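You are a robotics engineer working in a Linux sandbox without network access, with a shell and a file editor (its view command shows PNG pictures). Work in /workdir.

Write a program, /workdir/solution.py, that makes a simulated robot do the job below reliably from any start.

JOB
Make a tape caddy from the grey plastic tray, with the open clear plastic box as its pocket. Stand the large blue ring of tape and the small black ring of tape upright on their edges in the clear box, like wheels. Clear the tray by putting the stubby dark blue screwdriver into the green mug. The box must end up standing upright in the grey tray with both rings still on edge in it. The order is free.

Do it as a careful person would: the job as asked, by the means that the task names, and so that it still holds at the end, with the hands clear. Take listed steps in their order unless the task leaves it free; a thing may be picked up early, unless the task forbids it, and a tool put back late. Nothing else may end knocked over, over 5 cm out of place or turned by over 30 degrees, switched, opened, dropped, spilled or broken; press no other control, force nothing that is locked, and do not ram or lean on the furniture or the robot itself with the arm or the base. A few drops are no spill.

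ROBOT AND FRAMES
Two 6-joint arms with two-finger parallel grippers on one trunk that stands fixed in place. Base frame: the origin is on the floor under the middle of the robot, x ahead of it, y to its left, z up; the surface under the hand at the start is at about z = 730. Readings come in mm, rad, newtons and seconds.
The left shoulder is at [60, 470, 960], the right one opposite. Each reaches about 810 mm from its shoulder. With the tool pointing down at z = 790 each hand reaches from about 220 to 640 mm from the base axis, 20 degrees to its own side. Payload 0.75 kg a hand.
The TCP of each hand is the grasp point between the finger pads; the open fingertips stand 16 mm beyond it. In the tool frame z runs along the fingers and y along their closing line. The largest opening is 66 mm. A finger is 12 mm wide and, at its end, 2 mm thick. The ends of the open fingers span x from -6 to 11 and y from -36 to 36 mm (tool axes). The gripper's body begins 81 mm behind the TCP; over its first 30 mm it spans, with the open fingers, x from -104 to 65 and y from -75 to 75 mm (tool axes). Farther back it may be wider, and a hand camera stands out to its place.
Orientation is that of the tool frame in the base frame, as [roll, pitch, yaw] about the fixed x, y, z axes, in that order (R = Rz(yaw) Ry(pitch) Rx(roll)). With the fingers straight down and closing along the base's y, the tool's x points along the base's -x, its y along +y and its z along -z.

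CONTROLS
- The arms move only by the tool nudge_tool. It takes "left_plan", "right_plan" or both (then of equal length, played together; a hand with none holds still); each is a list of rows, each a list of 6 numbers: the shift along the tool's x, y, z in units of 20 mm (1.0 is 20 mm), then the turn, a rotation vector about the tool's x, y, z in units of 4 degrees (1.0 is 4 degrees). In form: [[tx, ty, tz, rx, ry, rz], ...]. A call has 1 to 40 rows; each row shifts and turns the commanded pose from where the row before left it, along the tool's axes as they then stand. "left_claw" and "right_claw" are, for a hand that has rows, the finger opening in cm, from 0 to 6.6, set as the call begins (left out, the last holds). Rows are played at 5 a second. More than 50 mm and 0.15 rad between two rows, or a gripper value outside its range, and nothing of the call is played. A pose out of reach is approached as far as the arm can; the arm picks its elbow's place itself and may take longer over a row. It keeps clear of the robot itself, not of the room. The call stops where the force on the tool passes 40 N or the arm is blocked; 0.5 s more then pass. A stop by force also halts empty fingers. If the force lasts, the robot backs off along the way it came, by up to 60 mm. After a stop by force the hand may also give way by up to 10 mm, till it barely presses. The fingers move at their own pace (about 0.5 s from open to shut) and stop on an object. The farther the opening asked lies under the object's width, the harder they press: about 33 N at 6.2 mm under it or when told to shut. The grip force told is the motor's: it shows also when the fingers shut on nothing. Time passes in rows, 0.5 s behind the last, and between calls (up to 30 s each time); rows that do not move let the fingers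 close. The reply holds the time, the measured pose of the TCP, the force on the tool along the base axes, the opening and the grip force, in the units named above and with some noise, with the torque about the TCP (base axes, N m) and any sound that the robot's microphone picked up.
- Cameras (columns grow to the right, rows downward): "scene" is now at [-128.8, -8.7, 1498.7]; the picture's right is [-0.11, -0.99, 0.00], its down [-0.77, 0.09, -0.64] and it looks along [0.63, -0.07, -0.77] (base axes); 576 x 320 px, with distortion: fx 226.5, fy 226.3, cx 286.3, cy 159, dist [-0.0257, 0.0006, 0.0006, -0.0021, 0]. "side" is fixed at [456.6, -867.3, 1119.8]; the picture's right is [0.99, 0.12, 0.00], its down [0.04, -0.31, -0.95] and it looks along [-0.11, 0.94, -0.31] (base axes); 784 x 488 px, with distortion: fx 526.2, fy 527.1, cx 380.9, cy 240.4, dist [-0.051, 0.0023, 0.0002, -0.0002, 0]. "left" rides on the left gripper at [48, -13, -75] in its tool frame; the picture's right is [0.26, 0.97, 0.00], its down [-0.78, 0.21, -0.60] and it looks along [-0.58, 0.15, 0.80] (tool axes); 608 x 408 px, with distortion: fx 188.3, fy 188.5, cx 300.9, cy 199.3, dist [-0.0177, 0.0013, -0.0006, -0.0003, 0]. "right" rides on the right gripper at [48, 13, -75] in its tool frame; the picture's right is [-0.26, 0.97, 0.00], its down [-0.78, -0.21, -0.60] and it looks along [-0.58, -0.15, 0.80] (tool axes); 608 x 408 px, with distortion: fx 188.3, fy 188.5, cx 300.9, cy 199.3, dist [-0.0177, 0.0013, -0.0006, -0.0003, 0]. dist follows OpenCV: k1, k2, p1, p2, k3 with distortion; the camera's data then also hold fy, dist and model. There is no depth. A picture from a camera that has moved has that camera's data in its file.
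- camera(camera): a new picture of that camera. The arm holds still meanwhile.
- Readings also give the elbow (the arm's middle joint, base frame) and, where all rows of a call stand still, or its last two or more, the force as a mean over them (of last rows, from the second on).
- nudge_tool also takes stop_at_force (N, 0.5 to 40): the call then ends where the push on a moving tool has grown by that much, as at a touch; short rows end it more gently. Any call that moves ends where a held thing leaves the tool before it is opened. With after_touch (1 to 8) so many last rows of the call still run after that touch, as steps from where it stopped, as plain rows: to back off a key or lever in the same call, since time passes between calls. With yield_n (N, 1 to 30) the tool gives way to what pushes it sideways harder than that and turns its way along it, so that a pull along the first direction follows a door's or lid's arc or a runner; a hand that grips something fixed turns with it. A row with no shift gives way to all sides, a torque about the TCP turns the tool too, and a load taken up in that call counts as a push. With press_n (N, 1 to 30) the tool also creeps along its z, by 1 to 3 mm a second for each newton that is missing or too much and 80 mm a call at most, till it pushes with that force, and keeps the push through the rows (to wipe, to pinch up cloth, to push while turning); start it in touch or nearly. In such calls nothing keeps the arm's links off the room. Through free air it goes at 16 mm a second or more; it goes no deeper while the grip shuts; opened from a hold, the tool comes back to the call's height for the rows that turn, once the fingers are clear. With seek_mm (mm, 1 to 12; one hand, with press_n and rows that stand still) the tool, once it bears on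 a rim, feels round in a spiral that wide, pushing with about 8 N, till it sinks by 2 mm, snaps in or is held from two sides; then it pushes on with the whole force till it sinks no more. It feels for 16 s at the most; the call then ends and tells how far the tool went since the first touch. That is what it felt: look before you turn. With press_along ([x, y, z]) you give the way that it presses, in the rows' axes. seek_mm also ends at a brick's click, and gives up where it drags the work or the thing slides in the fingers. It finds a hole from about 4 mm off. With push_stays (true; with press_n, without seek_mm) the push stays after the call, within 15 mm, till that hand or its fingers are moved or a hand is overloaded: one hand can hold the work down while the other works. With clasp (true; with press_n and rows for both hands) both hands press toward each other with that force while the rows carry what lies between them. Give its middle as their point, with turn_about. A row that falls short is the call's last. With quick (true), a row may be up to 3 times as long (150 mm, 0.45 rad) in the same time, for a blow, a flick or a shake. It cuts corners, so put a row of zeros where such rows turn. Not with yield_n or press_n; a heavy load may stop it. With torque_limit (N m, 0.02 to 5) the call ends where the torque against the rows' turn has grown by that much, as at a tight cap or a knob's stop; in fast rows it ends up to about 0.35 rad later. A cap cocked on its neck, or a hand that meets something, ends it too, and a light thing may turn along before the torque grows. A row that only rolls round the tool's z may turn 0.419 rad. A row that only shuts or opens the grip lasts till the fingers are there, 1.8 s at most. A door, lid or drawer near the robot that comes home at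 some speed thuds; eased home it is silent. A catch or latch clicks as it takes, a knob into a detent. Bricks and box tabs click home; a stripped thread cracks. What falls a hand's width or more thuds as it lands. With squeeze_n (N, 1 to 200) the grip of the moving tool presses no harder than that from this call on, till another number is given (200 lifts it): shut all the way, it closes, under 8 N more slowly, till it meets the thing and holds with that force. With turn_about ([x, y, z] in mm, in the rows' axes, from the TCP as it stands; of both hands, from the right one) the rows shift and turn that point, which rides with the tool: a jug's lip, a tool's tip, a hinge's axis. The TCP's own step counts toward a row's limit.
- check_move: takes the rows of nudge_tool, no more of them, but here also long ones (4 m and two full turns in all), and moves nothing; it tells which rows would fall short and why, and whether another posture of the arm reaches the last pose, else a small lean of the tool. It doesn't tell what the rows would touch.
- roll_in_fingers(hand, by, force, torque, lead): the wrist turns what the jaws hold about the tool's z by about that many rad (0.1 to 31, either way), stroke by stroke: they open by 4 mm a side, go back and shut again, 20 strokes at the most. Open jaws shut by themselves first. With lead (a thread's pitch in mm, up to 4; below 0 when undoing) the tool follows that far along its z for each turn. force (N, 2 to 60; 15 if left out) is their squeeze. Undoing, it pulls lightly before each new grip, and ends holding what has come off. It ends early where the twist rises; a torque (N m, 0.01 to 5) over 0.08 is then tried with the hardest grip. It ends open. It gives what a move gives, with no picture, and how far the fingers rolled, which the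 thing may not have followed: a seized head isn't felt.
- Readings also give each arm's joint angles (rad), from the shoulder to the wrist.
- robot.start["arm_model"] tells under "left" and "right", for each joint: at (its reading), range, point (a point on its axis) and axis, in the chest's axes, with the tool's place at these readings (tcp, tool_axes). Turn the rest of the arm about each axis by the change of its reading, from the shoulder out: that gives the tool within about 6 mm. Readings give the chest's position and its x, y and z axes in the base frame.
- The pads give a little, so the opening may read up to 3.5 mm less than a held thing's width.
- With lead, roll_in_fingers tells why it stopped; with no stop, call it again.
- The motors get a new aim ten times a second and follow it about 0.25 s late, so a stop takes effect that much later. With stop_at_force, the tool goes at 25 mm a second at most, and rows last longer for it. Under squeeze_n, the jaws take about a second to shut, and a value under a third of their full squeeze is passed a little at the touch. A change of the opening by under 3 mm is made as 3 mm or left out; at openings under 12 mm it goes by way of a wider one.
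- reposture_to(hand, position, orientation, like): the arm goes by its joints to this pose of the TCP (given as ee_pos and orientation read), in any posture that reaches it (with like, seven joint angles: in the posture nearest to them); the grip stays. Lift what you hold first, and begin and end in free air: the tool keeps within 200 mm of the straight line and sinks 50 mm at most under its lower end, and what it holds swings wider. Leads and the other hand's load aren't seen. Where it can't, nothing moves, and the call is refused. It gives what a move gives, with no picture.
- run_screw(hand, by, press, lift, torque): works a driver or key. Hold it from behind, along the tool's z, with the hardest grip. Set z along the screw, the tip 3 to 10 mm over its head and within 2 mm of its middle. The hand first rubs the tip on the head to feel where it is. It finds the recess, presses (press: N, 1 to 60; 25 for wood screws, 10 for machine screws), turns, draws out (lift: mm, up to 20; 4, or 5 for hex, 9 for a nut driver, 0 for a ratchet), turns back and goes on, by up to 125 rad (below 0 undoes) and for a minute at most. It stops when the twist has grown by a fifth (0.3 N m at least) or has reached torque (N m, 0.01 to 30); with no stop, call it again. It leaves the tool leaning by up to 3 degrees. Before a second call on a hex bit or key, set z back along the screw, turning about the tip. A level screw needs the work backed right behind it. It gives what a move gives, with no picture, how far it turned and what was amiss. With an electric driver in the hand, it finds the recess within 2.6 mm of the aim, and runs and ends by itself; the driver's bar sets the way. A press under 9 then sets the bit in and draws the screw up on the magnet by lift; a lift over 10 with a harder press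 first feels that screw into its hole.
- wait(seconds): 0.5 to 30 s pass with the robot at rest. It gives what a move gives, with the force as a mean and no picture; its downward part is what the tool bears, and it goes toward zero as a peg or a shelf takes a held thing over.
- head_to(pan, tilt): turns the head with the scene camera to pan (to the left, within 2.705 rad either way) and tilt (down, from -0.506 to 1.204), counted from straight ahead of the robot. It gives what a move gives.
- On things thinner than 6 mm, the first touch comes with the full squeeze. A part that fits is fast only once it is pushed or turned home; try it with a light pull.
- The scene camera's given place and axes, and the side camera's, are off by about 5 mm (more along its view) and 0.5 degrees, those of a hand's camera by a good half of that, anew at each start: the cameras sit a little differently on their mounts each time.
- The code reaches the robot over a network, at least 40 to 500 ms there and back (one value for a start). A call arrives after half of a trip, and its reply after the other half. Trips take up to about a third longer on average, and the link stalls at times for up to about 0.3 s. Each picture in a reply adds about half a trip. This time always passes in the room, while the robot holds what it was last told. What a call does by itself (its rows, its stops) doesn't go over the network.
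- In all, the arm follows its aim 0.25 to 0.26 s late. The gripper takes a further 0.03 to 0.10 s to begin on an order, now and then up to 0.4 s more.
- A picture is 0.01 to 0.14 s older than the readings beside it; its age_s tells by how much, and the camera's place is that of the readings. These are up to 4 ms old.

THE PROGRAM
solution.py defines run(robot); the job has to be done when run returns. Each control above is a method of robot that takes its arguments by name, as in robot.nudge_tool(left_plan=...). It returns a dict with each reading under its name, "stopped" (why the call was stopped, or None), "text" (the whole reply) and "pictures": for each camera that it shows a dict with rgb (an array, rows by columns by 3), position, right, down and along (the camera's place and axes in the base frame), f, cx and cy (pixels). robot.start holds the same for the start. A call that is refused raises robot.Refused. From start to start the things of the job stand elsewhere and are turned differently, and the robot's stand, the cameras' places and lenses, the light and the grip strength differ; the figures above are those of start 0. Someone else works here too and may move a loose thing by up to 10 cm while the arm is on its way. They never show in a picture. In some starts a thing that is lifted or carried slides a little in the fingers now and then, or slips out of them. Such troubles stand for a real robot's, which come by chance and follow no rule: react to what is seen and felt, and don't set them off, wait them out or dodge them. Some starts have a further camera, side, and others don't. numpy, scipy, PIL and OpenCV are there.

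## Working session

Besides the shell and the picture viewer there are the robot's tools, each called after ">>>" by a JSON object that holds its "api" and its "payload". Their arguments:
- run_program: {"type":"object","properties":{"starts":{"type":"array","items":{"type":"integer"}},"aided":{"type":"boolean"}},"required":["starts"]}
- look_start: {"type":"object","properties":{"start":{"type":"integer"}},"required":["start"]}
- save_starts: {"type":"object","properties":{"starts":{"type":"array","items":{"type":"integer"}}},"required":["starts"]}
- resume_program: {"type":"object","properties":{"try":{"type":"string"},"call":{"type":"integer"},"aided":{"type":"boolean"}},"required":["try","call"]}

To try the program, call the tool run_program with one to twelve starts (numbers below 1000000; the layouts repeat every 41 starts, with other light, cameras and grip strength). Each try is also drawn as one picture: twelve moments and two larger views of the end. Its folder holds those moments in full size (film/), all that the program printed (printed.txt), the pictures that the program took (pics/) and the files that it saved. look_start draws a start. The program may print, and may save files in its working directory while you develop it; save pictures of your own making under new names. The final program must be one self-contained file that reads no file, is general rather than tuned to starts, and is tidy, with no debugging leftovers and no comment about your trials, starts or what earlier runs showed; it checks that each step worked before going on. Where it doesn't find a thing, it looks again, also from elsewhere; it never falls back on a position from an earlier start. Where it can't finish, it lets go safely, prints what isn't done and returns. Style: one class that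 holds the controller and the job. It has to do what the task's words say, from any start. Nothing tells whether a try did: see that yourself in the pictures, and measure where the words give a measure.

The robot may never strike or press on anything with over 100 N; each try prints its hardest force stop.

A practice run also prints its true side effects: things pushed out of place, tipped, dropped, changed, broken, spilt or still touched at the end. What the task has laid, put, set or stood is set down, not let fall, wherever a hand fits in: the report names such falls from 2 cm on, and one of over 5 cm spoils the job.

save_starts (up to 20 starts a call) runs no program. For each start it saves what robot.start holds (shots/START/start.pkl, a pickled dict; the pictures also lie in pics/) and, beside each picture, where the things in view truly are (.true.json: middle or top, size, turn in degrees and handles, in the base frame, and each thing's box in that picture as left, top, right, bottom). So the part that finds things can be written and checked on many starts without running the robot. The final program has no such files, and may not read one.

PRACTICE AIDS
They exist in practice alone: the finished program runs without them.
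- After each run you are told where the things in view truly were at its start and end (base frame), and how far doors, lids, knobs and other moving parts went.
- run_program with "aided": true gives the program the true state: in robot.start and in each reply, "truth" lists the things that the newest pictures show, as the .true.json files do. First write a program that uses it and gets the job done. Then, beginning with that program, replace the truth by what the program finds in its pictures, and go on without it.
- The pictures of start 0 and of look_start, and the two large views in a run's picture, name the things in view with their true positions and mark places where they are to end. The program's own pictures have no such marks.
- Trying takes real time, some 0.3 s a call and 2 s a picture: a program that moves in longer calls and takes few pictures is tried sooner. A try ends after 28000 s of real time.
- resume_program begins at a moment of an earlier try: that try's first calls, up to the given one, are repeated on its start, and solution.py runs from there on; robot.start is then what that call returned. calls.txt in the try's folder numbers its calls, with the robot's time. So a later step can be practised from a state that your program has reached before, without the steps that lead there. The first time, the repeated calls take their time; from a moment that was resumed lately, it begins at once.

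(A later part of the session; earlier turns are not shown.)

```bash
cd /workdir; for r in runs/010*; do echo $r; sed -n '/STEP/,$p' $r/log.txt | grep -v '^ *[0-9]* *travel' | cut -c1-180; done
```

```text
runs/010_start0
 28 STEP
 28 PLAN screwdriver right cost 1.80 [ 633.1 -199.7  757.5] az-1 tilt28 xz-0.5 cpu 19
 30 look r ['scr']  tra 0.97/0.5 scr* 0.76/1.0
 30      est [ 607.3 -199.6  750.5] z-axis -1.3 90.0 x-yaw -28.2 | true [610.0, -200.0, 750.0] 180.0 0 [734.0, 767.0]
 32   glide r [ 613.4 -199.7  792.8] az-1 tilt28 xz-0.5 err [0.6 1.  0.7] [-0.1 -0.3 -0.1] n2 F [-7.4 -4.4  3.3] w 66.1
 33 look r ['scr']  tra 1.00/0.4 scr* 0.73/0.9
 33      est [ 607.4 -199.6  750.5] z-axis -1.8 90.0 x-yaw 41.9 | true [610.0, -200.0, 750.0] 180.0 0 [734.0, 767.0]
 36   glide r [ 622.  -200.   776.9] az-2 tilt28 xz-0.5 err [ 0.4 -0.   1. ] [-0.3 -0.   0.4] n3 F [ 17.1   8.4 -10. ] w 58.1
 37   glide r [ 632.3 -200.4  757.5] az-2 tilt28 xz-0.5 err [ 1.2  0.8 -0.4] [-0.  -0.2 -0.1] n1 F [-20.7 -12.5   5.8] w 58.1
 38   fingers 0 33.9 [ 633.8 -199.5  757.1]
 39   glide r [ 633.8 -199.5  802.1] az-2 tilt28 xz-0.5 err [1.8 0.8 1.3] [-0.3 -0.5 -0.2] n1 F [13.6  7.7 -7.6] w 33.9
 40 look r []  HELD 0.81/0.5 n1 rot[ 0.4 -0.2  0.3] sh[-0.8 -0.3 -2.5] w33.9
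 40      est [ 609.  -198.5  799. ] z-axis -1.9 89.1 x-yaw -9.8 | true [612.0, -200.0, 797.0] -180.0 1 [780.0, 814.0]
 42 look r []  HELD 0.90/0.5 n1 rot[ 0.3 -0.5  0.3] sh[ 0.2 -0.2 -0.6] w33.9 mug 0.90/1.0
 42      est [341.2  77.5 773. ] z-axis 59.4 90.0 x-yaw -30.9 | true [346.0, 79.0, 770.0] -118.0 1 [753.0, 788.0]
 46   glide r [353.4 104.  757.1] az61 tilt27 xz-0.5 err [ 0.4  0.2 -0.1] [ 0.2  0.  -0.1] n4 F [11.7 24.7 -8.8] w 33.9
 47   glide r [353.4 104.  748.1] az61 tilt27 xz-0.5 err [1.1 1.  4.2] [ 0.3 -0.4 -0.1] n1 F [-10.7 -22.2   9.5] w 33.9
 48   fingers 58 58.1 [355.7 104.9 750.7]
 49   glide r [338.   72.3 821.6] az61 tilt28 xz-0.5 err [ 0.6 -1.6 -1.4] [ 0.4  0.1 -0.4] n1 F [ 9.9 19.6 -7.5] w 58.1
 50 look r ['scr']  mug 0.88/1.0 scr* 0.89/1.0
 50      est [343.   82.1 746.6] z-axis 61.4 90.0 x-yaw -22.2 | true [346.0, 82.0, 746.0] -117.0 0 [730.0, 763.0]
 50 STEP
 50 PLAN screwdriver left cost 0.47 [329.6  57.4 752. ] az61 tilt25 xz0.4 cpu 21
 53 look l ['scr']  blu 1.00/0.5 scr* 0.92/1.0 box 0.82/0.5
 53      est [342.8  84.  746.5] z-axis 61.3 90.0 x-yaw -27.7 | true [346.0, 82.0, 746.0] -117.0 0 [730.0, 763.0]
 55   glide l [321.2  44.5 788.2] az61 tilt25 xz0.4 err [-0.2 -2.   1.5] [-0.3 -0.1 -0.1] n2 F [  8.8 -19.7  -6.7] w 66.1
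 56 look l ['scr']  blu 1.00/0.4 scr* 0.93/1.0
 56      est [343.4  84.9 746.5] z-axis 60.9 90.0 x-yaw -29.5 | true [346.0, 82.0, 746.0] -117.0 0 [730.0, 763.0]
 58   glide l [325.2  52.2 771.9] az61 tilt25 xz0.4 err [ 0.3 -0.6  0.3] [-0.1 -0.  -0.1] n2 F [ 0.2  1.2 -0.6] w 39.9
 59   glide l [329.7  60.3 752. ] az61 tilt25 xz0.4 err [0.  0.1 0.8] [-0.3 -0.2 -0. ] n1 F [ 2.7 -6.2  4.8] w 39.9
 60   fingers 0 4.9 [329.9  61.4 751.7]
 61   glide l [329.9  61.4 781.7] az60 tilt25 xz0.4 err [-1.4  3.  -2.2] [0.5 0.5 0.2] n1 F [ 10.2 -19.6  -9. ] w 4.9
 62 look l []  HELD 0.97/0.5 n1 rot[-0.8  2.1  1. ] sh[-0.9 -0.3  0.4] w4.9
 62      est [341.4  87.5 774.8] z-axis 59.5 87.4 x-yaw 65.6 | true [345.0, 85.0, 774.0] -119.0 1 [757.0, 792.0]
 65 look l []  HELD 0.67/0.6 n1 rot[-0.2 -1.1  0.2] sh[ 0.1 -0.1 -0.9] w4.9
 65      est [499.2 298.2 895.2] z-axis -90.5 154.1 x-yaw 90.1 | true [501.0, 298.0, 895.0] 93.0 65 [844.0, 945.0]
 68   glide l [499.6 308.  871.8] az88 tilt40 xz-0.6 err [-0.5 -1.1  0.9] [-0.1  0.5 -0.1] n3 F [ 20.4 -15.6  -4.4] w 4.9
 70   glide l [499.6 308.  821.8] az88 tilt40 xz-0.6 err [ 0.5 -0.  -0.5] [ 0.3 -0.2  0.7] n2 F [-18.   11.1   3.7] w 4.9
 71   glide l [499.6 308.  809.8] az88 tilt40 xz-0.6 err [ 0.1 -2.8  3.3] [ 0.2  0.5 -0. ] n1 F [-5.8  2.8  8. ] w 5.2
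 72   fingers 20 18.9 [500.3 304.9 814.7]
 73   glide l [500.3 304.9 884.7] az88 tilt40 xz-0.6 err [1.2 1.8 2.3] [-0.   0.5 -0.4] n1 F [-2.6  1.5 -9.3] w 19.9
 75 look l []  mug 0.86/1.0
 75 STEP
 75 PLAN box right cost 0.15 [ 331.2 -264.2  782. ] az-123 tilt34 xz0.6 cpu 22
 78 look r ['box']  blu 1.00/0.6 (box 0.45/0.7) [box?45 0.51/0.7] box* 0.51/0.7
 78      est [ 303.8 -229.4  730. ] z-axis 171.3 0.0 x-yaw 57.3 | true [298.0, -250.0, 760.0] 57.0 0 [730.0, 791.0]
 80   glide r [ 351.3 -225.   815.1] az-123 tilt34 xz0.6 err [ 0.   0.7 -0.5] [-0.  -0.1 -0.3] n2 F [2.2 1.1 3.7] w 66.1
 81 look r ['box']  blu 0.96/0.4 bla 1.00/0.5 (box 0.46/0.6) [box?45 0.63/0.6] [box?130 0.82/0.4] [box?300 0.64/0.6]
 81      est [ 303.8 -229.4  730. ] z-axis 171.3 0.0 x-yaw 57.3 | true [298.0, -250.0, 760.0] 57.0 0 [730.0, 791.0]
 83   glide r [ 345.8 -233.5  800.2] az-123 tilt34 xz0.6 err [-1.2  0.6 -0.2] [-0.1  0.2  0.1] n2 F [-1.   0.1  4.8] w 36.0
 84   glide r [ 339.2 -243.9  782. ] az-123 tilt34 xz0.6 err [0.7 1.6 0.1] [ 0.1 -0.3  0.2] n1 F [2.6 3.  4. ] w 36.0
 85   fingers 0 6.3 [ 339.1 -243.   782.4]
 86   glide r [ 339.1 -243.   812.4] az-123 tilt34 xz0.6 err [ 0.9 -0.1  2.2] [ 0.1 -0.2  0.2] n1 F [ 3.3  4.1 -9.3] w 3.8
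 87 look r []  HELD 0.52/0.4 n1 rot[1.8 2.6 1. ] sh[-2.1  3.1  1.2] w3.8 bla 0.99/0.6
 87      est [ 303.  -229.5  759.1] z-axis 94.4 2.7 x-yaw 58.0 | true [296.0, -250.0, 786.0] 59.0 12 [747.0, 825.0]
 90 look r []  HELD 0.64/0.4 n1 rot[ 8.4  2.7 -1.8] sh[ 2.9 -1.6  2.6] w3.8 tra 0.70/0.5
 90      est [ 612.2 -188.4  774.8] z-axis -103.6 6.9 x-yaw -173.8 | true [624.0, -194.0, 805.0] -178.0 11 [762.0, 847.0]
 92 look r []  HELD 0.55/0.4 n1 rot[ 0.4 -0.8  1. ] sh[ 2.4 -0.2 -0.1] w3.8 (tra 0.66/0.6) bla 0.95/0.5
 92      est [ 603.9 -194.8  784.4] z-axis -55.9 1.5 x-yaw 179.7 | true [616.0, -199.0, 814.0] 175.0 7 [773.0, 854.0]
 93   glide r [ 590.8 -157.8  828.6] az-20 tilt31 xz0.5 err [-0.5  0.2 -0.2] [-0.2 -0.2  0.1] n1 F [4.7 2.6 4.3] w 3.8
 94   glide r [ 590.8 -157.8  796.6] az-20 tilt31 xz0.5 err [-1.2  0.2  0.2] [-0.  -0.2  0. ] n1 F [2.5 1.7 4.2] w 3.8
 95   glide r [ 590.8 -157.8  786.6] az-20 tilt31 xz0.5 err [3.6 2.8 5.8] [ 0.5  0.9 -0. ] n1 F [-11.8  -9.3   6.8] w 3.8
 96   fingers 24 24.1 [ 594.1 -155.2  790.1]
 97   glide r [ 559.4 -143.2  869.7] az-19 tilt32 xz0.5 err [-0.7 -1.3 -2.8] [ 0.  -0.2  0. ] n1 F [16.9 14.7 -4.6] w 24.1
 98 look r ['box']  tra 0.91/0.6 blu 0.85/0.6 (box 0.35/0.7) [box?45 0.62/0.7] box* 0.62/0.7
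 98      est [ 622.6 -197.9  734. ] z-axis -54.7 0.0 x-yaw -5.0 | true [619.0, -195.0, 764.0] 175.0 0 [734.0, 795.0]
 98 STEP
 98 PLAN black ring right cost 0.59 [ 496.9 -337.7  748. ] az-40 tilt34 xz0.6 cpu 27
100 look r ['bla']  (tra 0.59/0.6) bla* 1.00/1.0 box 0.50/0.5
100      est [ 503.  -341.4  739.6] z-axis 136.8 0.0 x-yaw -0.7 | true [502.0, -343.0, 739.0] -41.0 0 [730.0, 749.0]
102   glide r [ 459.1 -304.6  780.1] az-40 tilt34 xz0.6 err [-0.2 -0.3  1.2] [-0.  -0.1  0.3] n2 F [-4.7 -4.1  5.6] w 66.1
103 look r ['bla']  bla* 0.99/1.0
103      est [ 503.  -341.5  739.6] z-axis 133.2 0.0 x-yaw -9.1 | true [502.0, -343.0, 739.0] -41.0 0 [730.0, 749.0]
105   glide r [ 466.8 -311.1  765.2] az-40 tilt34 xz0.6 err [0.5 0.4 0.3] [ 0.3 -0.1  0.1] n2 F [-1.2 -1.4 -9. ] w 66.1
106   glide r [ 497.6 -337.   748. ] az-40 tilt34 xz0.6 err [ 0.3 -0.4 -0.4] [-0.3 -0.1 -0.1] n1 F [-11.2  -6.1   6.7] w 65.8
107   fingers 0 60.9 [ 499.7 -337.1  747.8]
108   glide r [ 499.7 -337.1  777.8] az-40 tilt34 xz0.6 err [-0.1 -1.  -0.5] [-0.3 -0.2 -0. ] n1 F [ 11.7   5.9 -10.1] w 60.9
109 look r []  HELD 1.00/0.8 n1 rot[-0.2  0.2 -0.2] sh[ 1.6  0.3 -0.9] w60.9
109      est [ 504.8 -341.5  771. ] z-axis 59.3 0.4 x-yaw -39.9 | true [504.0, -343.0, 769.0] -41.0 0 [760.0, 779.0]
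112 look r []  HELD 0.98/0.8 n1 rot[-0.1  0.1 -0.1] sh[-0.2  0.   0.5] w60.2
112      est [ 479.5 -359.3  790.8] z-axis 105.2 89.5 x-yaw 129.2 | true [479.0, -360.0, 790.0] 17.0 90 [755.0, 825.0]
113   glide r [ 477.9 -353.   774.2] az-75 tilt56 xz-0.8 err [ 0.8  0.2 -0.7] [-0.1 -0.1 -0.1] n1 F [-10.8 -10.    6.5] w 60.2
114   glide r [ 477.9 -353.   765.2] az-75 tilt56 xz-0.8 err [ 0.8 -0.3  3. ] [-0.1 -0.4  0.1] n1 F [-11.7  -8.6  10.7] w 60.2
115   fingers 66 66.1 [ 478.3 -353.2  765.6]
116   glide r [ 478.3 -353.2  815.6] az-75 tilt57 xz-0.8 err [ 0.2 -0.7  0.2] [-0.2 -0.1  0.5] n1 F [10.6  7.7 -9.4] w 66.1
117   glide r [ 470.  -321.6  837.7] az-75 tilt57 xz-0.8 err [2.  0.5 1.4] [-0.2 -0.  -0.1] n1 F [-2.3 -2.6 -7.4] w 66.1
118 look r ['bla']  bla* 0.96/1.0
118      est [ 474.6 -361.6  761. ] z-axis 104.5 90.0 x-yaw 20.5 | true [474.0, -363.0, 761.0] 14.0 90 [721.0, 801.0]
118 STEP
118 PLAN black ring right cost 0.26 [ 480.4 -360.1  790.1] az-166 tilt24 xz0.4 cpu 31
120 look r ['bla']  bla* 0.79/1.0
120      est [ 474.1 -361.8  761. ] z-axis 104.3 90.1 x-yaw -2.8 | true [474.0, -363.0, 761.0] 14.0 90 [721.0, 801.0]
121   glide r [ 495.7 -356.2  826.6] az-166 tilt24 xz0.4 err [-1.4  0.5 -0.1] [-0.3  0.4 -0. ] n1 F [24.   5.9 -4.2] w 66.1
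122 look r ['bla']  (tra 0.62/0.4) bla* 0.79/1.0
122      est [ 474.6 -362.1  761. ] z-axis 104.1 90.1 x-yaw -6.4 | true [474.0, -363.0, 761.0] 14.0 90 [721.0, 801.0]
125   glide r [ 489.1 -358.4  810.2] az-166 tilt24 xz0.4 err [-0.2 -0.2 -0. ] [ 0.   0.2 -0.2] n3 F [-7.1 -0.5  2.8] w 66.1
126   glide r [ 480.4 -360.6  790.1] az-166 tilt24 xz0.4 err [ 1.4 -0.   0.5] [-0.1 -0.2 -0.2] n1 F [5.1 1.1 5.1] w 66.1
127   fingers 0 18.5 [ 480.9 -361.4  789.7]
128   glide r [ 480.9 -361.4  819.7] az-166 tilt24 xz0.4 err [-0.1  1.  -0.8] [-0.2 -0.2 -0.2] n1 F [-2.4 -0.2 -8.7] w 18.2
129 look r []  HELD 0.89/0.3 n1 rot[-0.8  0.8 -2. ] sh[ 0.4  0.7 -2.3] w18.2
129      est [ 475.1 -360.9  792.5] z-axis -74.3 91.7 x-yaw 119.0 | true [474.0, -362.0, 790.0] 20.0 88 [750.0, 830.0]
132 look r []  HELD 0.90/0.4 n1 rot[2.2 1.6 2.1] sh[-1.   0.4  6.7] w18.2 tra 0.94/0.5 blu 0.78/0.5 (box 0.37/0.5)
132      est [ 623.  -211.   841.8] z-axis 83.6 87.1 x-yaw 60.7 | true [623.0, -214.0, 839.0] 167.0 92 [801.0, 878.0]
134   glide r [ 613.6 -210.6  870.3] az-9 tilt22 xz0.4 err [ 0.7  0.6 -0.5] [-0.   0.1 -0.1] n2 F [-2.6 -0.7  3.7] w 18.2
135   glide r [ 613.6 -210.6  837.3] az-9 tilt22 xz0.4 err [-0.2  0.1 -0.5] [-0.  -0.1 -0.1] n1 F [4.9 1.8 5.1] w 18.2
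136   glide r [ 613.6 -210.6  808.3] az-9 tilt22 xz0.4 err [-0.   0.2 -0. ] [ 0.1 -0.1 -0. ] n1 F [3.8 2.5 3.9] w 18.2
137   glide r [ 613.6 -210.6  800.3] az-9 tilt22 xz0.4 err [ 0.6 -0.   3.5] [-0.   0.1  0.2] n1 F [-5.1 -3.1  7.7] w 18.2
138   fingers 28 28.0 [ 613.8 -209.7  801.3]
139   glide r [ 613.8 -209.7  851.3] az-9 tilt22 xz0.4 err [1.3 0.4 1.5] [0.1 0.1 0.1] n1 F [ 3.6  1.9 -7.8] w 28.0
140   glide r [ 600.2 -207.1  889.9] az-8 tilt22 xz0.4 err [ 0.1 -1.5 -0.9] [-0.1 -0.3 -0.1] n1 F [22.7 13.5 -3.2] w 66.1
141 look r ['bla']  tra 0.97/0.8 blu 0.81/1.0 (bla 0.63/1.0) [bla?45 1.00/1.0] bla* 1.00/1.0 (box 0.43/1.0)
141      est [ 609.3 -210.5  768.9] z-axis 83.9 90.0 x-yaw 177.5 | true [609.0, -213.0, 769.0] -6.0 90 [735.0, 803.0]
141 STEP
141 PLAN blue ring right cost 0.40 [328.1 -87.4 749.9] az-60 tilt26 xz0.4 cpu 35
143 look r ['blu']  blu* 0.98/0.9
143      est [372.6 -69.3 742.5] z-axis -83.0 0.0 x-yaw 2.5 | true [373.0, -71.0, 742.0] -7.0 0 [730.0, 755.0]
146   glide r [320.1 -72.3 785.8] az-60 tilt26 xz0.4 err [ 1.1 -1.6 -0.4] [ 0.4  0.4 -0.2] n3 F [ -5.6 -15.2   4.2] w 66.1
147 look r ['blu']  blu* 0.97/0.8
147      est [372.4 -69.4 742.6] z-axis -38.8 0.0 x-yaw -11.7 | true [373.0, -71.0, 742.0] -7.0 0 [730.0, 755.0]
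148   glide r [323.8 -79.1 769.6] az-60 tilt26 xz0.4 err [ 0.6  0.4 -0.7] [ 0.1 -0.  -0. ] n1 F [1.3 2.9 4.3] w 42.0
149   glide r [328.6 -87.5 749.9] az-60 tilt26 xz0.4 err [ 0.2 -0.1 -1.7] [-0.1 -0.1  0.3] n1 F [2.2 4.9 3.5] w 42.0
150   fingers 0 17.8 [329.  -88.3 747.9]
151   glide r [329.  -88.3 777.9] az-60 tilt26 xz0.4 err [0.3 0.5 1.7] [-0.1 -0.1  0. ] n1 F [ 7.9 18.4 -9.1] w 17.8
152 look r []  HELD 0.98/0.6 n1 rot[ 1.3  0.  -1.1] sh[-0.8  1.1 -1.3] w17.8
152      est [371.1 -66.8 775.9] z-axis -140.2 0.7 x-yaw -58.2 | true [371.0, -69.0, 775.0] -4.0 1 [762.0, 788.0]
154 look r []  HELD 0.99/0.6 n1 rot[2.9 1.3 2. ] sh[0.9 0.  0.7] w17.5
154      est [380.  -61.9 811.3] z-axis -63.4 88.7 x-yaw -110.1 | true [380.0, -64.0, 810.0] 25.0 88 [731.0, 889.0]
158   glide r [343.3 -87.  797.9] az125 tilt65 xz-0.9 err [-1.2 -0.7  0.1] [-0.2  0.1  0.2] n4 F [3.2 2.8 0.8] w 17.5
159   glide r [343.3 -87.  788.9] az125 tilt65 xz-0.9 err [2.9 1.7 2.4] [ 0.4  0.1 -0.6] n1 F [-11.8  -7.9   9.5] w 17.5
160   fingers 40 40.6 [346.6 -85.2 790.5]
161   glide r [ 377.2 -130.3  815.7] az124 tilt65 xz-0.9 err [-0.5  1.5  2.9] [ 0.  -0.2 -0.3] n1 F [-1.6 -0.1 -8.7] w 40.6
162   glide r [ 397.  -158.9  835.2] az124 tilt65 xz-0.9 err [ 0.4 -0.2  0.3] [ 0.2 -0.1 -0.3] n1 F [-2.8 -0.4 -8.5] w 66.1
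163 look r ['blu']  blu* 0.98/0.9 mug 0.89/0.8
163      est [373.8 -63.4 785.9] z-axis -59.8 90.0 x-yaw 28.2 | true [373.0, -66.0, 786.0] 30.0 90 [712.0, 860.0]
163 STEP
163 PLAN blue ring right cost 0.23 [368.6 -66.4 839.7] az30 tilt24 xz0.4 cpu 39
165 look r ['blu']  blu* 0.93/1.0
165      est [373.7 -62.1 785.7] z-axis -59.7 90.0 x-yaw 27.9 | true [373.0, -66.0, 786.0] 30.0 90 [712.0, 860.0]
166   glide r [354.5 -73.3 876.2] az30 tilt24 xz0.4 err [0.3 0.2 1. ] [-0.2  0.2  0.1] n1 F [ -7.8 -11.9   1.2] w 66.1
167 look r ['blu']  blu* 1.00/1.0
167      est [373.6 -62.3 785.7] z-axis -60.0 90.0 x-yaw 30.0 | true [373.0, -66.0, 786.0] 30.0 90 [712.0, 860.0]
168   glide r [360.7 -69.7 859.8] az30 tilt24 xz0.4 err [1.5 0.6 0.3] [ 0.1 -0.1  0.2] n1 F [ -8.4 -11.9   2.5] w 66.1
169   glide r [368.4 -65.3 839.7] az30 tilt24 xz0.4 err [-0.2 -0.4  0.5] [ 0.1 -0.1  0.1] n1 F [ -7.7 -12.    3. ] w 66.1
170   fingers 0 24.1 [369.3 -65.2 839.8]
171   glide r [369.3 -65.2 869.8] az30 tilt24 xz0.4 err [-0.9 -1.5 -2.1] [-0.1 -0.1 -0.2] n1 F [  0.6   2.2 -10.2] w 24.1
172 look r []  HELD 1.00/0.7 n1 rot[0.4 0.5 0.1] sh[-1.6  0.2 -0.7] w24.1
172      est [371.4 -63.6 814.1] z-axis 120.3 89.4 x-yaw 93.3 | true [372.0, -67.0, 814.0] 30.0 90 [740.0, 888.0]
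174 look r []  HELD 0.81/0.5 n1 rot[ 0.   0.3 -0.4] sh[0.1 0.3 0.1] w24.1
174      est [ 624.4 -182.2  869.8] z-axis 85.3 89.7 x-yaw 119.8 | true [623.0, -186.0, 869.0] -6.0 90 [795.0, 944.0]
175   glide r [ 620.5 -183.   915.9] az-6 tilt23 xz0.4 err [0.2 0.4 0.6] [ 0.2 -0.  -0. ] n1 F [27.3 17.7  0.7] w 24.1
179   glide r [ 620.5 -183.   882.9] az-6 tilt23 xz0.4 err [-0.7 -0.9 -3.6] [-0.2 -0.4 -0.1] n4 F [-24.7 -16.3  -1.3] w 24.1
180   glide r [ 620.5 -183.   853.9] az-6 tilt23 xz0.4 err [0.5 0.1 0.9] [-0.1  0.1 -0.2] n1 F [5.  2.7 4.8] w 24.1
181   glide r [ 620.5 -183.   845.9] az-6 tilt23 xz0.4 err [2.  0.5 6.4] [-0.   0.8 -0.2] n1 F [14.   8.8  9.6] w 24.1
182   fingers 45 45.1 [ 621.1 -182.9  847.9]
183   glide r [ 621.1 -182.9  897.9] az-7 tilt23 xz0.4 err [-0.8  0.3  3.1] [0.4 0.  0.1] n1 F [-2.1 -1.1 -8.2] w 45.1
184   glide r [ 604.4 -181.   937.7] az-6 tilt23 xz0.4 err [-1.3 -0.8 -4.3] [-0.2 -0.5 -0.2] n1 F [25.  16.3 -0.5] w 66.1
185 look r ['blu']  tra 0.90/0.8 (blu 0.68/1.0) [blu?45 0.69/1.0] [blu?130 0.69/1.0] [blu?300 0.69/1.0] bla 0.82/1.0 box 0.60/0.6
185      est [ 626.6 -183.5  793.8] z-axis 85.2 90.0 x-yaw -4.8 | true [616.0, -185.0, 792.0] -5.0 90 [723.0, 861.0]
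188 look r ['blu']  tra 0.87/0.8 blu* 0.78/1.0 (bla 0.69/0.7) (box 0.42/0.7)
< truncated lines 162-169 >
...18 [ 686.7 -195.5  757. ] az0 tilt42 xz-0.7 cpu 19
 29 look r ['scr']  tra 1.00/0.5 (scr 0.60/1.0) [scr?45 0.53/1.0] [scr?130 0.55/1.0] [scr?300 0.68/1.0] scr* 0.68/1.0
 29      est [ 655.1 -195.5  750.5] z-axis -1.1 90.0 x-yaw 86.7 | true [660.0, -200.0, 750.0] 180.0 0 [734.0, 767.0]
 30   glide r [ 651.2 -195.4  786.7] az-1 tilt42 xz-0.7 err [1.1 0.1 0.3] [-0.2  0.1  0.4] n1 F [-19.1 -10.8   5. ] w 65.9
 31 look r ['scr']  tra 0.99/0.4 scr* 0.66/1.0
 31      est [ 655.1 -195.7  750.5] z-axis -1.7 90.0 x-yaw -100.5 | true [660.0, -200.0, 750.0] 180.0 0 [734.0, 767.0]
 32   glide r [ 663.3 -196.   773.3] az-2 tilt42 xz-0.7 err [0.2 1.2 1.1] [-0.3 -0.   0.1] n1 F [-20.6 -12.    6.4] w 58.1
 33   glide r [ 678.  -196.4  757. ] az-2 tilt42 xz-0.7 err [-0.8 -0.8 -0.1] [0.3 0.5 0.1] n1 F [-22.9 -12.8   6.9] w 58.1
 34   fingers 0 33.9 [ 677.6 -197.4  757.1]
 35   glide r [ 677.6 -197.4  802.1] az-2 tilt42 xz-0.7 err [-1.8 -2.9 -6. ] [0.7 0.6 0.1] n1 F [23.  12.9 -9.7] w 33.9
 36 look r []  HELD 0.65/0.6 n43 rot[-0.1 -6.5 -0.2] sh[-5.8  0.6  4.7] w33.9
 36      est [ 661.  -199.6  788.2] z-axis -2.3 84.5 x-yaw -12.6 | true [658.0, -204.0, 790.0] 177.0 1 [773.0, 807.0]
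 38 look r []  HELD 0.71/0.6 n1 rot[0.  0.3 0.8] sh[ 0.3 -0.4 -1. ] w33.9 mug 0.61/0.7
 38      est [400.1  97.1 776.6] z-axis 59.3 90.7 x-yaw -107.2 | true [401.0, 94.0, 778.0] -120.0 6 [756.0, 799.0]
 39   glide r [408.6 114.5 759.3] az60 tilt36 xz-0.6 err [ 0.5  0.2 -0.3] [ 0.2  0.  -0.1] n1 F [-13.1 -21.8   6.7] w 33.9
 40   glide r [408.6 114.5 750.3] az60 tilt36 xz-0.6 err [1.3 1.5 2.6] [ 0.3 -0.3 -0.1] n1 F [-14.4 -22.    8.3] w 33.9
 41   fingers 58 58.1 [410.5 115.5 753.2]
 42   glide r [386.5  75.2 818. ] az59 tilt36 xz-0.6 err [ 1.7 -0.4  3. ] [-0.2 -0.6 -0.1] n1 F [12.  20.2 -7.1] w 58.1
 43 look r ['scr']  blu 1.00/0.4 mug 0.75/1.0 scr* 0.74/1.0
 43      est [401.7 101.6 746.5] z-axis 59.1 90.0 x-yaw -28.1 | true [402.0, 97.0, 746.0] -120.0 0 [730.0, 763.0]
 43 STEP
 43 PLAN screwdriver left cost 0.39 [387.3  77.4 752. ] az59 tilt25 xz0.4 cpu 23
 46 look l ['scr']  scr* 0.93/1.0 box 0.94/0.5
 46      est [401.3 101.6 746.5] z-axis 59.1 90.0 x-yaw -30.6 | true [402.0, 97.0, 746.0] -120.0 0 [730.0, 763.0]
 49   glide l [378.2  62.9 788.2] az59 tilt25 xz0.4 err [ 0.5  1.1 -1.5] [ 0.2  0.2 -0. ] n3 F [ 1.  -1.6  4.6] w 65.9
 50 look l ['scr']  scr* 0.93/1.0
 50      est [401.5 102.3 746.5] z-axis 58.8 90.0 x-yaw -32.2 | true [402.0, 97.0, 746.0] -120.0 0 [730.0, 763.0]
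 51   glide l [382.2  70.3 771.9] az59 tilt25 xz0.4 err [-0.1 -1.2  0.9] [-0.1  0.3 -0.2] n1 F [ 3.1 -8.1  4.8] w 40.2
 52   glide l [387.   78.3 752. ] az59 tilt25 xz0.4 err [-0.5 -0.   1. ] [-0.2  0.3 -0.1] n1 F [ 3.5 -6.9  3.4] w 40.2
 53   fingers 0 5.1 [386.8  78.6 751.7]
 54   glide l [386.8  78.6 781.7] az58 tilt25 xz0.4 err [-0.9  4.6 -1.7] [ 0.4  0.3 -0.4] n1 F [ 12.  -21.2  -9. ] w 5.1
 55 look l []  HELD 0.87/0.6 n1 rot[-0.6  3.   0.6] sh[-0.6 -0.4  1. ] w5.1
 55      est [400.5 106.3 775. ] z-axis 58.4 86.3 x-yaw 52.8 | true [401.0, 101.0, 775.0] -121.0 6 [755.0, 795.0]
 58 look l []  HELD 0.73/0.6 n1 rot[-0.2  0.2  0.5] sh[-0.1 -0.1  1.1] w5.1
 58      est [509.5 265.9 893.9] z-axis -106.0 153.0 x-yaw 74.9 | true [512.0, 258.0, 895.0] 77.0 65 [844.0, 946.0]
 60   glide l [512.4 273.  874.4] az74 tilt42 xz-0.7 err [-0.6 -0.6 -0.8] [0.  0.3 0.1] n2 F [-9.4  9.2 -4.5] w 5.1
 61   glide l [512.4 273.  824.4] az74 tilt42 xz-0.7 err [-1.1 -0.3  0.7] [0.  0.1 0.4] n1 F [-3.7  1.9  5.3] w 5.1
 62   glide l [512.4 273.  812.4] az74 tilt42 xz-0.7 err [ 2.1 -2.3  3.2] [ 0.5  0.2 -0.1] n1 F [-16.6  11.5   6.5] w 5.1
 63   fingers 20 18.7 [516.9 269.9 817. ]
 64   glide l [516.9 269.9 887. ] az73 tilt42 xz-0.7 err [ 1.4 -0.2  0.6] [-0.3  0.1 -0.1] n1 F [ 1.  -0.8 -7.8] w 20.3
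 66 look l []  blu 1.00/1.0 mug 0.78/1.0 box 0.84/0.9
 66 STEP
 66 PLAN box right cost 0.20 [ 389.1 -171.8  782. ] az-93 tilt34 xz0.6 cpu 24
 69 look r ['box']  tra 0.95/0.6 blu 1.00/0.9 bla 0.97/0.8 box* 0.87/0.9
 69      est [ 426.5 -181.   730.1] z-axis 139.9 0.0 x-yaw 86.9 | true [424.0, -185.0, 760.0] 86.0 0 [730.0, 791.0]
 72   glide r [ 390.6 -149.6  815.1] az-93 tilt34 xz0.6 err [ 1.  -0.6  1.4] [0.3 0.1 0. ] n3 F [-2.7 -4.6  2.6] w 65.9
 73 look r ['box']  blu 0.98/0.7 bla 1.00/0.5 box* 0.85/0.8
 73      est [ 426.7 -181.5  730. ] z-axis 83.6 0.0 x-yaw 86.2 | true [424.0, -185.0, 760.0] 86.0 0 [730.0, 791.0]
 75   glide r [ 390.6 -159.9  800.2] az-94 tilt34 xz0.6 err [0.5 1.4 0.3] [ 0.2 -0.1  0.2] n2 F [2.3 5.3 4. ] w 35.9
 76   glide r [ 389.8 -172.1  782. ] az-94 tilt34 xz0.6 err [-0.6 -0.5 -0.2] [ 0.1  0.2 -0.1] n1 F [ 4.4  6.  -4.5] w 35.9
 77   fingers 0 5.9 [ 391.7 -172.7  784.3]
 78   glide r [ 391.7 -172.7  814.3] az-93 tilt34 xz0.6 err [-1.6 -1.2 -2. ] [-0.6  0.2  0. ] n1 F [ 1.1  1.9 -8.7] w 4.3
 79 look r []  HELD 0.68/0.5 n43 rot[-3.8  0.3  1. ] sh[-6.3 -0.8  6.3] w4.3 bla 1.00/0.9
 79      est [ 425.9 -184.4  748.1] z-axis 15.2 2.2 x-yaw -97.1 | true [423.0, -187.0, 784.0] 84.0 12 [744.0, 823.0]
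 81 look r []  HELD 0.64/0.5 n1 rot[0.9 0.2 0.4] sh[-2.4  0.4  0.5] w4.3 tra 0.92/0.5
 81      est [ 653.3 -193.5  776.4] z-axis -55.9 1.3 x-yaw 0.4 | true [652.0, -202.0, 812.0] -178.0 10 [771.0, 853.0]
 85   glide r [ 655.3 -232.6  838.8] az6 tilt34 xz0.6 err [-0.6  0.8 -1. ] [ 0.4 -0.3 -0. ] n4 F [12.9  4.9 -7. ] w 4.3
 87   glide r [ 655.3 -232.6  806.8] az6 tilt34 xz0.6 err [-0.7 -0.4 -0.5] [-0.2  0.1  0.5] n2 F [16.6  7.8 -7.8] w 4.3
 88   glide r [ 655.3 -232.6  796.8] az6 tilt34 xz0.6 err [0.6 0.1 3.7] [0.3 0.3 0.2] n1 F [-13.2  -5.3   5.6] w 4.3
 89   fingers 24 24.2 [ 656.  -232.4  800.3]
 90   glide r [ 617.  -236.5  878.3] az6 tilt34 xz0.6 err [-1.3 -0.4 -0.4] [ 0.1 -0.2  0.5] n1 F [18.7  9.3 -4.9] w 24.2
 91 look r ['box']  tra 0.87/0.6 box* 0.55/0.7
 91      est [ 658.1 -193.3  734. ] z-axis -94.3 0.0 x-yaw 2.8 | true [657.0, -204.0, 764.0] -178.0 0 [734.0, 795.0]
 91 STEP
 91 PLAN black ring right cost 0.63 [ 545.8 -368.7  748. ] az-50 tilt34 xz0.6 cpu 28
 93 look r ['bla']  (tra 0.66/0.4) bla* 1.00/1.0 box 0.56/0.4
 93      est [ 550.3 -373.6  739.6] z-axis 148.7 0.0 x-yaw 7.9 | true [545.0, -378.0, 739.0] 6.0 0 [730.0, 749.0]
 95   glide r [ 513.4 -329.7  780.1] az-50 tilt34 xz0.6 err [0.3 0.5 0.9] [ 0.4 -0.2 -0.2] n2 F [-14.2  -8.2   4.6] w 65.9
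 96 look r ['bla']  bla* 0.98/1.0
 96      est [ 550.  -373.7  739.7] z-axis 137.4 0.0 x-yaw 14.2 | true [545.0, -378.0, 739.0] 6.0 0 [730.0, 749.0]
 97   glide r [ 519.7 -337.5  765.2] az-50 tilt34 xz0.6 err [-1.6  1.   0.6] [ 0.1 -0.1 -0.2] n1 F [-12.7  -5.1   6.5] w 65.9
 98   glide r [ 545.6 -368.3  748. ] az-50 tilt34 xz0.6 err [-0.  -0.2 -1.5] [-0.1 -0.1  0.4] n1 F [-12.5  -4.7   6.9] w 65.9
 99   fingers 0 60.8 [ 546.6 -368.2  746.4]
100   glide r [ 546.6 -368.2  776.4] az-50 tilt34 xz0.6 err [ 0.8 -0.3 -2.5] [-0.1 -0.1  0.3] n1 F [ 15.5   6.7 -10.6] w 60.8
101 look r []  HELD 1.00/0.8 n1 rot[-0.9  0.3 -0.6] sh[ 0.   0.1 -1.9] w60.8
101      est [ 550.9 -373.   768.5] z-axis 62.9 0.6 x-yaw -50.5 | true [546.0, -378.0, 767.0] 6.0 0 [757.0, 777.0]
104 look r []  HELD 1.00/0.8 n1 rot[-0.1  0.  -0. ] sh[-0.  -0.   0.1] w60.8
104      est [ 482.2 -360.   790.9] z-axis 104.9 90.2 x-yaw -65.6 | true [478.0, -365.0, 790.0] -166.0 91 [747.0, 833.0]
105   glide r [ 478.6 -354.7  773.4] az-76 tilt56 xz-0.8 err [-0.1  1.4  0.5] [-0.2  0.2  0.1] n1 F [-12.5  -8.5   6.8] w 60.8
106   glide r [ 478.6 -354.7  764.4] az-76 tilt56 xz-0.8 err [1.7 1.  2.3] [-0.6  0.1  0. ] n1 F [-14.3  -8.   10.5] w 60.8
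107   fingers 66 65.9 [ 480.5 -353.6  766.8]
108   glide r [ 480.5 -353.6  816.8] az-75 tilt56 xz-0.8 err [ 1.4 -1.6  2.6] [-0.1 -0.1  0.4] n1 F [13.8  9.7 -9.6] w 65.9
109   glide r [ 473.5 -323.   841.6] az-75 tilt56 xz-0.8 err [ 0.5 -1.1  1.4] [ 0.2 -0.3 -0.1] n1 F [-2.1 -3.1 -8.8] w 65.9
110 look r ['bla']  bla* 0.87/0.9
110      est [ 475.8 -360.5  760.8] z-axis 104.4 90.0 x-yaw 8.7 | true [472.0, -366.0, 760.0] -166.0 90 [716.0, 804.0]
110 STEP
110 PLAN black ring right cost 0.48 [ 481.6 -359.   790.1] az-166 tilt24 xz0.4 cpu 33
112 look r ['bla']  tra 0.79/0.5 (bla 0.70/1.0) [bla?45 0.87/1.0] bla* 0.87/1.0 box 0.60/0.4
112      est [ 476.3 -361.1  761. ] z-axis 104.4 90.0 x-yaw 90.4 | true [472.0, -366.0, 760.0] -166.0 90 [716.0, 804.0]
114   glide r [ 497.8 -355.6  826.6] az-166 tilt24 xz0.4 err [-0.3  0.1  0.1] [0.2 0.3 0. ] n2 F [ 8.8  3.  -6.3] w 65.9
115 look r ['bla']  bla* 0.74/1.0
115      est [ 475.9 -361.5  761. ] z-axis 104.2 90.0 x-yaw -41.5 | true [472.0, -366.0, 760.0] -166.0 90 [716.0, 804.0]
118   glide r [ 490.4 -357.8  810.2] az-166 tilt24 xz0.4 err [0.6 0.6 0.9] [-0.3 -0.2 -0.1] n3 F [21.4  6.7 -3.6] w 65.9
119   glide r [ 481.7 -360.   790.1] az-166 tilt24 xz0.4 err [-1.1 -0.3 -2.4] [ 0.   0.2 -0. ] n1 F [5.  1.3 5.5] w 65.9
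120   fingers 0 18.3 [ 479.4 -360.7  785.8]
121   glide r [ 479.4 -360.7  815.8] az-166 tilt24 xz0.4 err [-2.4  0.3 -2.4] [-0.   0.5  0.1] n1 F [-2.6  0.  -8.5] w 18.3
122 look r []  HELD 1.00/0.3 n1 rot[-0.2  0.1 -0.5] sh[-0.6 -0.3  0.9] w18.3
122      est [ 473.6 -361.8  787.7] z-axis 104.4 89.8 x-yaw -179.3 | true [469.0, -366.0, 788.0] -166.0 90 [744.0, 832.0]
125 look r []  HELD 1.00/0.3 n1 rot[-0.3  0.7  0.5] sh[-0.1 -0.2  0.6] w18.3 tra 0.93/0.6 box 0.62/0.5
125      est [ 656.8 -210.7  842.6] z-axis -88.3 89.7 x-yaw -40.4 | true [653.0, -217.0, 842.0] 1.0 90 [798.0, 886.0]
129   glide r [ 656.  -211.3  863.5] az5 tilt23 xz0.4 err [2.2 0.4 3.6] [0.3 0.6 0.1] n4 F [33.1 15.3 -1.5] w 18.3
133   glide r [ 656.  -211.3  830.5] az5 tilt23 xz0.4 err [-2.8 -2.  -2.9] [-0.4 -0.7 -0.2] n4 F [15.4  7.5 -1.1] w 18.3
134   glide r [ 656.  -211.3  801.5] az5 tilt23 xz0.4 err [-0.6  0.1 -1.4] [ 0.1 -0.5 -0.1] n1 F [-25.7 -12.6   3.2] w 18.3
135   glide r [ 656.  -211.3  793.5] az5 tilt23 xz0.4 err [2.2 1.8 2.7] [0.4 0.4 0. ] n1 F [3.8 0.8 4.3] w 18.3
136   fingers 28 28.1 [ 657.9 -209.5  795.8]
137   glide r [ 657.9 -209.5  845.8] az6 tilt24 xz0.4 err [2.6 1.3 4.9] [-0.2  0.7  0.2] n1 F [-4.1 -2.7 -9.4] w 28.1
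138   glide r [ 644.1 -209.7  887.2] az5 tilt24 xz0.4 err [ 3.1 -1.6  6.5] [0.2 0.7 0.2] n1 F [21.3  9.6 -3.4] w 65.9
139 look r ['bla']  tra 0.87/0.8 blu 1.00/0.4 bla* 0.79/1.0 (box 0.40/1.0)
139      est [ 667.4 -208.3  769. ] z-axis -86.1 90.0 x-yaw 8.8 | true [663.0, -215.0, 769.0] 4.0 90 [726.0, 812.0]
139 STEP
139 PLAN blue ring right cost 0.24 [469.7 -86.1 749.9] az10 tilt26 xz0.4 cpu 36
141 look r ['blu']  blu* 1.00/0.9
141      est [468.4 -38.6 742.7] z-axis -137.4 0.1 x-yaw -12.7 | true [466.0, -44.0, 742.0] -12.0 0 [730.0, 755.0]
144   glide r [453.2 -89.  785.8] az10 tilt26 xz0.4 err [0.9 1.6 1.4] [0.2 0.2 0.1] n3 F [-11.6 -14.8   4. ] w 65.9
145 look r ['blu']  blu* 0.95/0.8
145      est [468.2 -38.7 742.8] z-axis -136.0 0.1 x-yaw -12.2 | true [466.0, -44.0, 742.0] -12.0 0 [730.0, 755.0]
146   glide r [460.8 -87.7 769.6] az10 tilt26 xz0.4 err [-0.3  1.1  1.2] [0.2 0.3 0.1] n1 F [-11.2 -13.3   4.4] w 42.1
147   glide r [470.3 -86.1 749.9] az10 tilt26 xz0.4 err [ 1.9  0.4 -0.5] [-0.1 -0.1 -0.3] n1 F [-12.5 -13.7   6.9] w 42.1
148   fingers 0 18.3 [473.  -85.7 749.5]
149   glide r [473.  -85.7 779.5] az10 tilt26 xz0.4 err [ 0.7  0.5 -0.1] [ 0.   0.1 -0.4] n1 F [ 12.2  14.  -10. ] w 18.3
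150 look r []  HELD 0.93/0.6 n1 rot[ 0.3  0.3 -1.1] sh[ 0.7  1.2 -2.6] w18.3
150      est [467.9 -40.3 774.7] z-axis 148.4 0.9 x-yaw 11.7 | true [466.0, -45.0, 772.0] -10.0 0 [759.0, 785.0]
153 look r []  HELD 0.94/0.5 n1 rot[0.1 0.1 0.3] sh[-0.2 -0.3  0.8] w18.3
153      est [461.5 -41.2 809.8] z-axis -75.6 89.0 x-yaw -131.5 | true [459.0, -46.0, 808.0] -164.0 89 [734.0, 882.0]
155   glide r [416.9 -56.9 795.8] az105 tilt64 xz-0.9 err [-0.2  0.2 -0.8] [-0.   0.1  0.6] n2 F [ 11.4   5.2 -11.4] w 18.3
156   glide r [416.9 -56.9 786.8] az105 tilt64 xz-0.9 err [0.4 0.5 3.1] [ 0.  -0.  -0.1] n1 F [-12.1  -8.    7.3] w 18.3
157   fingers 40 40.6 [417.7 -56.2 790.1]
158   glide r [ 432.1 -108.5  815.9] az105 tilt65 xz-0.9 err [-0.5  0.1  1.4] [-0.3  0.4 -0.1] n1 F [11.4  7.  -9.2] w 40.6
159   glide r [ 441.3 -143.   834.7] az106 tilt64 xz-0.9 err [-1.4  2.3 -0.4] [-0.2 -0.   0.3] n1 F [14.4  6.9 -9.3] w 65.9
160 look r ['blu']  blu* 0.98/0.8
160      est [467.3 -46.8 785.7] z-axis -65.5 90.0 x-yaw 21.5 | true [464.0, -53.0, 784.0] -156.0 90 [705.0, 863.0]
160 STEP
160 PLAN blue ring right cost 0.37 [461.1 -49.6 838.8] az24 tilt32 xz0.5 cpu 39
162 look r ['blu']  tra 0.81/0.5 blu* 0.93/1.0 mug 0.87/0.9 box 0.52/0.5
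162      est [466.9 -47.2 785.7] z-axis -64.5 90.0 x-yaw -104.3 | true [464.0, -53.0, 784.0] -156.0 90 [705.0, 863.0]
164   glide r [441.6 -59.3 872.7] az25 tilt32 xz0.5 err [ 0.9  0.1 -0.4] [ 0.   0.1 -0.2] n2 F [10.4 11.9 -4.9] w 65.9
165 look r ['blu']  tra 0.76/0.4 blu* 1.00/1.0 mug 0.75/0.6
165      est [466.8 -47.2 785.6] z-axis -64.8 90.0 x-yaw -163.4 | true [464.0, -53.0, 784.0] -156.0 90 [705.0, 863.0]
167   glide r [450.1 -55.1 857.5] az25 tilt32 xz0.5 err [-0.7  1.2  0.6] [ 0.  -0.   0.1] n2 F [-10.2 -14.8   1. ] w 65.9
168   glide r [460.6 -50.1 838.8] az25 tilt32 xz0.5 err [-0.9 -2.7 -1.5] [-0.4 -0.4 -0.5] n1 F [-11.2 -13.2   3.8] w 65.9
169   fingers 0 24.6 [460.9 -52.  837.1]
170   glide r [460.9 -52.  867.1] az24 tilt32 xz0.5 err [-2.4 -0.1 -2.7] [ 0.3 -0.4  0. ] n1 F [-0.1 -0.5 -9.9] w 24.6
171 look r []  HELD 1.00/0.7 n1 rot[ 1.4 -2.2  1.6] sh[ 1.5 -0.1  1.7] w24.6 tra 0.80/0.4 mug 0.71/0.5 box 0.64/0.4
171      est [465.1 -48.1 812.7] z-axis -64.7 91.6 x-yaw 174.5 | true [463.0, -54.0, 812.0] -157.0 91 [732.0, 891.0]
173 look r []  HELD 1.00/0.7 n1 rot[ 0.1  0.5 -0.1] sh[-0.   0.1 -0.1] w24.6 tra 1.00/0.4
173      est [ 658.  -183.2  869.5] z-axis -86.1 89.9 x-yaw -113.0 | true [655.0, -190.0, 868.0] -176.0 90 [789.0, 947.0]
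174   glide r [ 648.2 -183.3  913.5] az1 tilt34 xz0.6 err [-0.7  0.2 -0.6] [-0.3 -0.5  0.1] n1 F [6.1 4.  5.8] w 24.6
176   glide r [ 648.2 -183.3  880.5] az1 tilt34 xz0.6 err [ 0.2  0.6 -1.2] [0.2 0.1 0.3] n2 F [26.  15.  -2.4] w 24.6
177   glide r [ 648.2 -183.3  851.5] az1 tilt34 xz0.6 err [1.2 0.3 0.9] [0.1 0.1 0. ] n1 F [6.4 4.2 4.6] w 24.6
178   glide r [ 648.2 -183.3  843.5] az1 tilt34 xz0.6 err [1.4 0.7 1.9] [ 0.3  0.3 -0.3] n1 F [9.4 6.6 5. ] w 24.6
179   fingers 45 45.2 [ 649.8 -182.5  845.4]
180   glide r [ 649.8 -182.5  895.4] az2 tilt34 xz0.6 err [0.7 2.6 1.2] [0.4 0.  0.1] n1 F [-3.5 -2.  -9.1] w 45.2
181   glide r [ 628.  -181.   929.8] az3 tilt34 xz0.6 err [0.4 0.  1.5] [0.  0.3 0. ] n1 F [24.  13.9 -0.9] w 65.9
182 look r ['blu']  tra 0.92/0.8 blu* 1.00/1.0 (box 0.29/0.7)
182      est [ 663.4 -182.3  793.7] z-axis -85.5 90.0 x-yaw 8.6 | true [659.0, -189.0, 792.0] -176.0 90 [713.0, 871.0]
182 STEP
184 right [ 0.8  0.1 -0.4 -0.7 -0.7  2.2] [1.  1.  0.9] [-1.4  0.   1.6] bias [[0.03, -1.2, 0.72, -0.9, -0.03, 0.36], [0.34, -0.77, 1.03, -0.8, -0.86, 0.43]]
184 left [-0.1 -0.  -0.   2.3  2.1 -2.2] [1.4 1.  1. ] [ 1.4 -0.7 -5.2] bias [[-0.8, 0.44, -0.18, 1.02, 0.07, -0.68], [-0.08, 0.28, -0.26, 1.08, -0.1, -0.57]]
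184 cpu 40 clock 455.1
```

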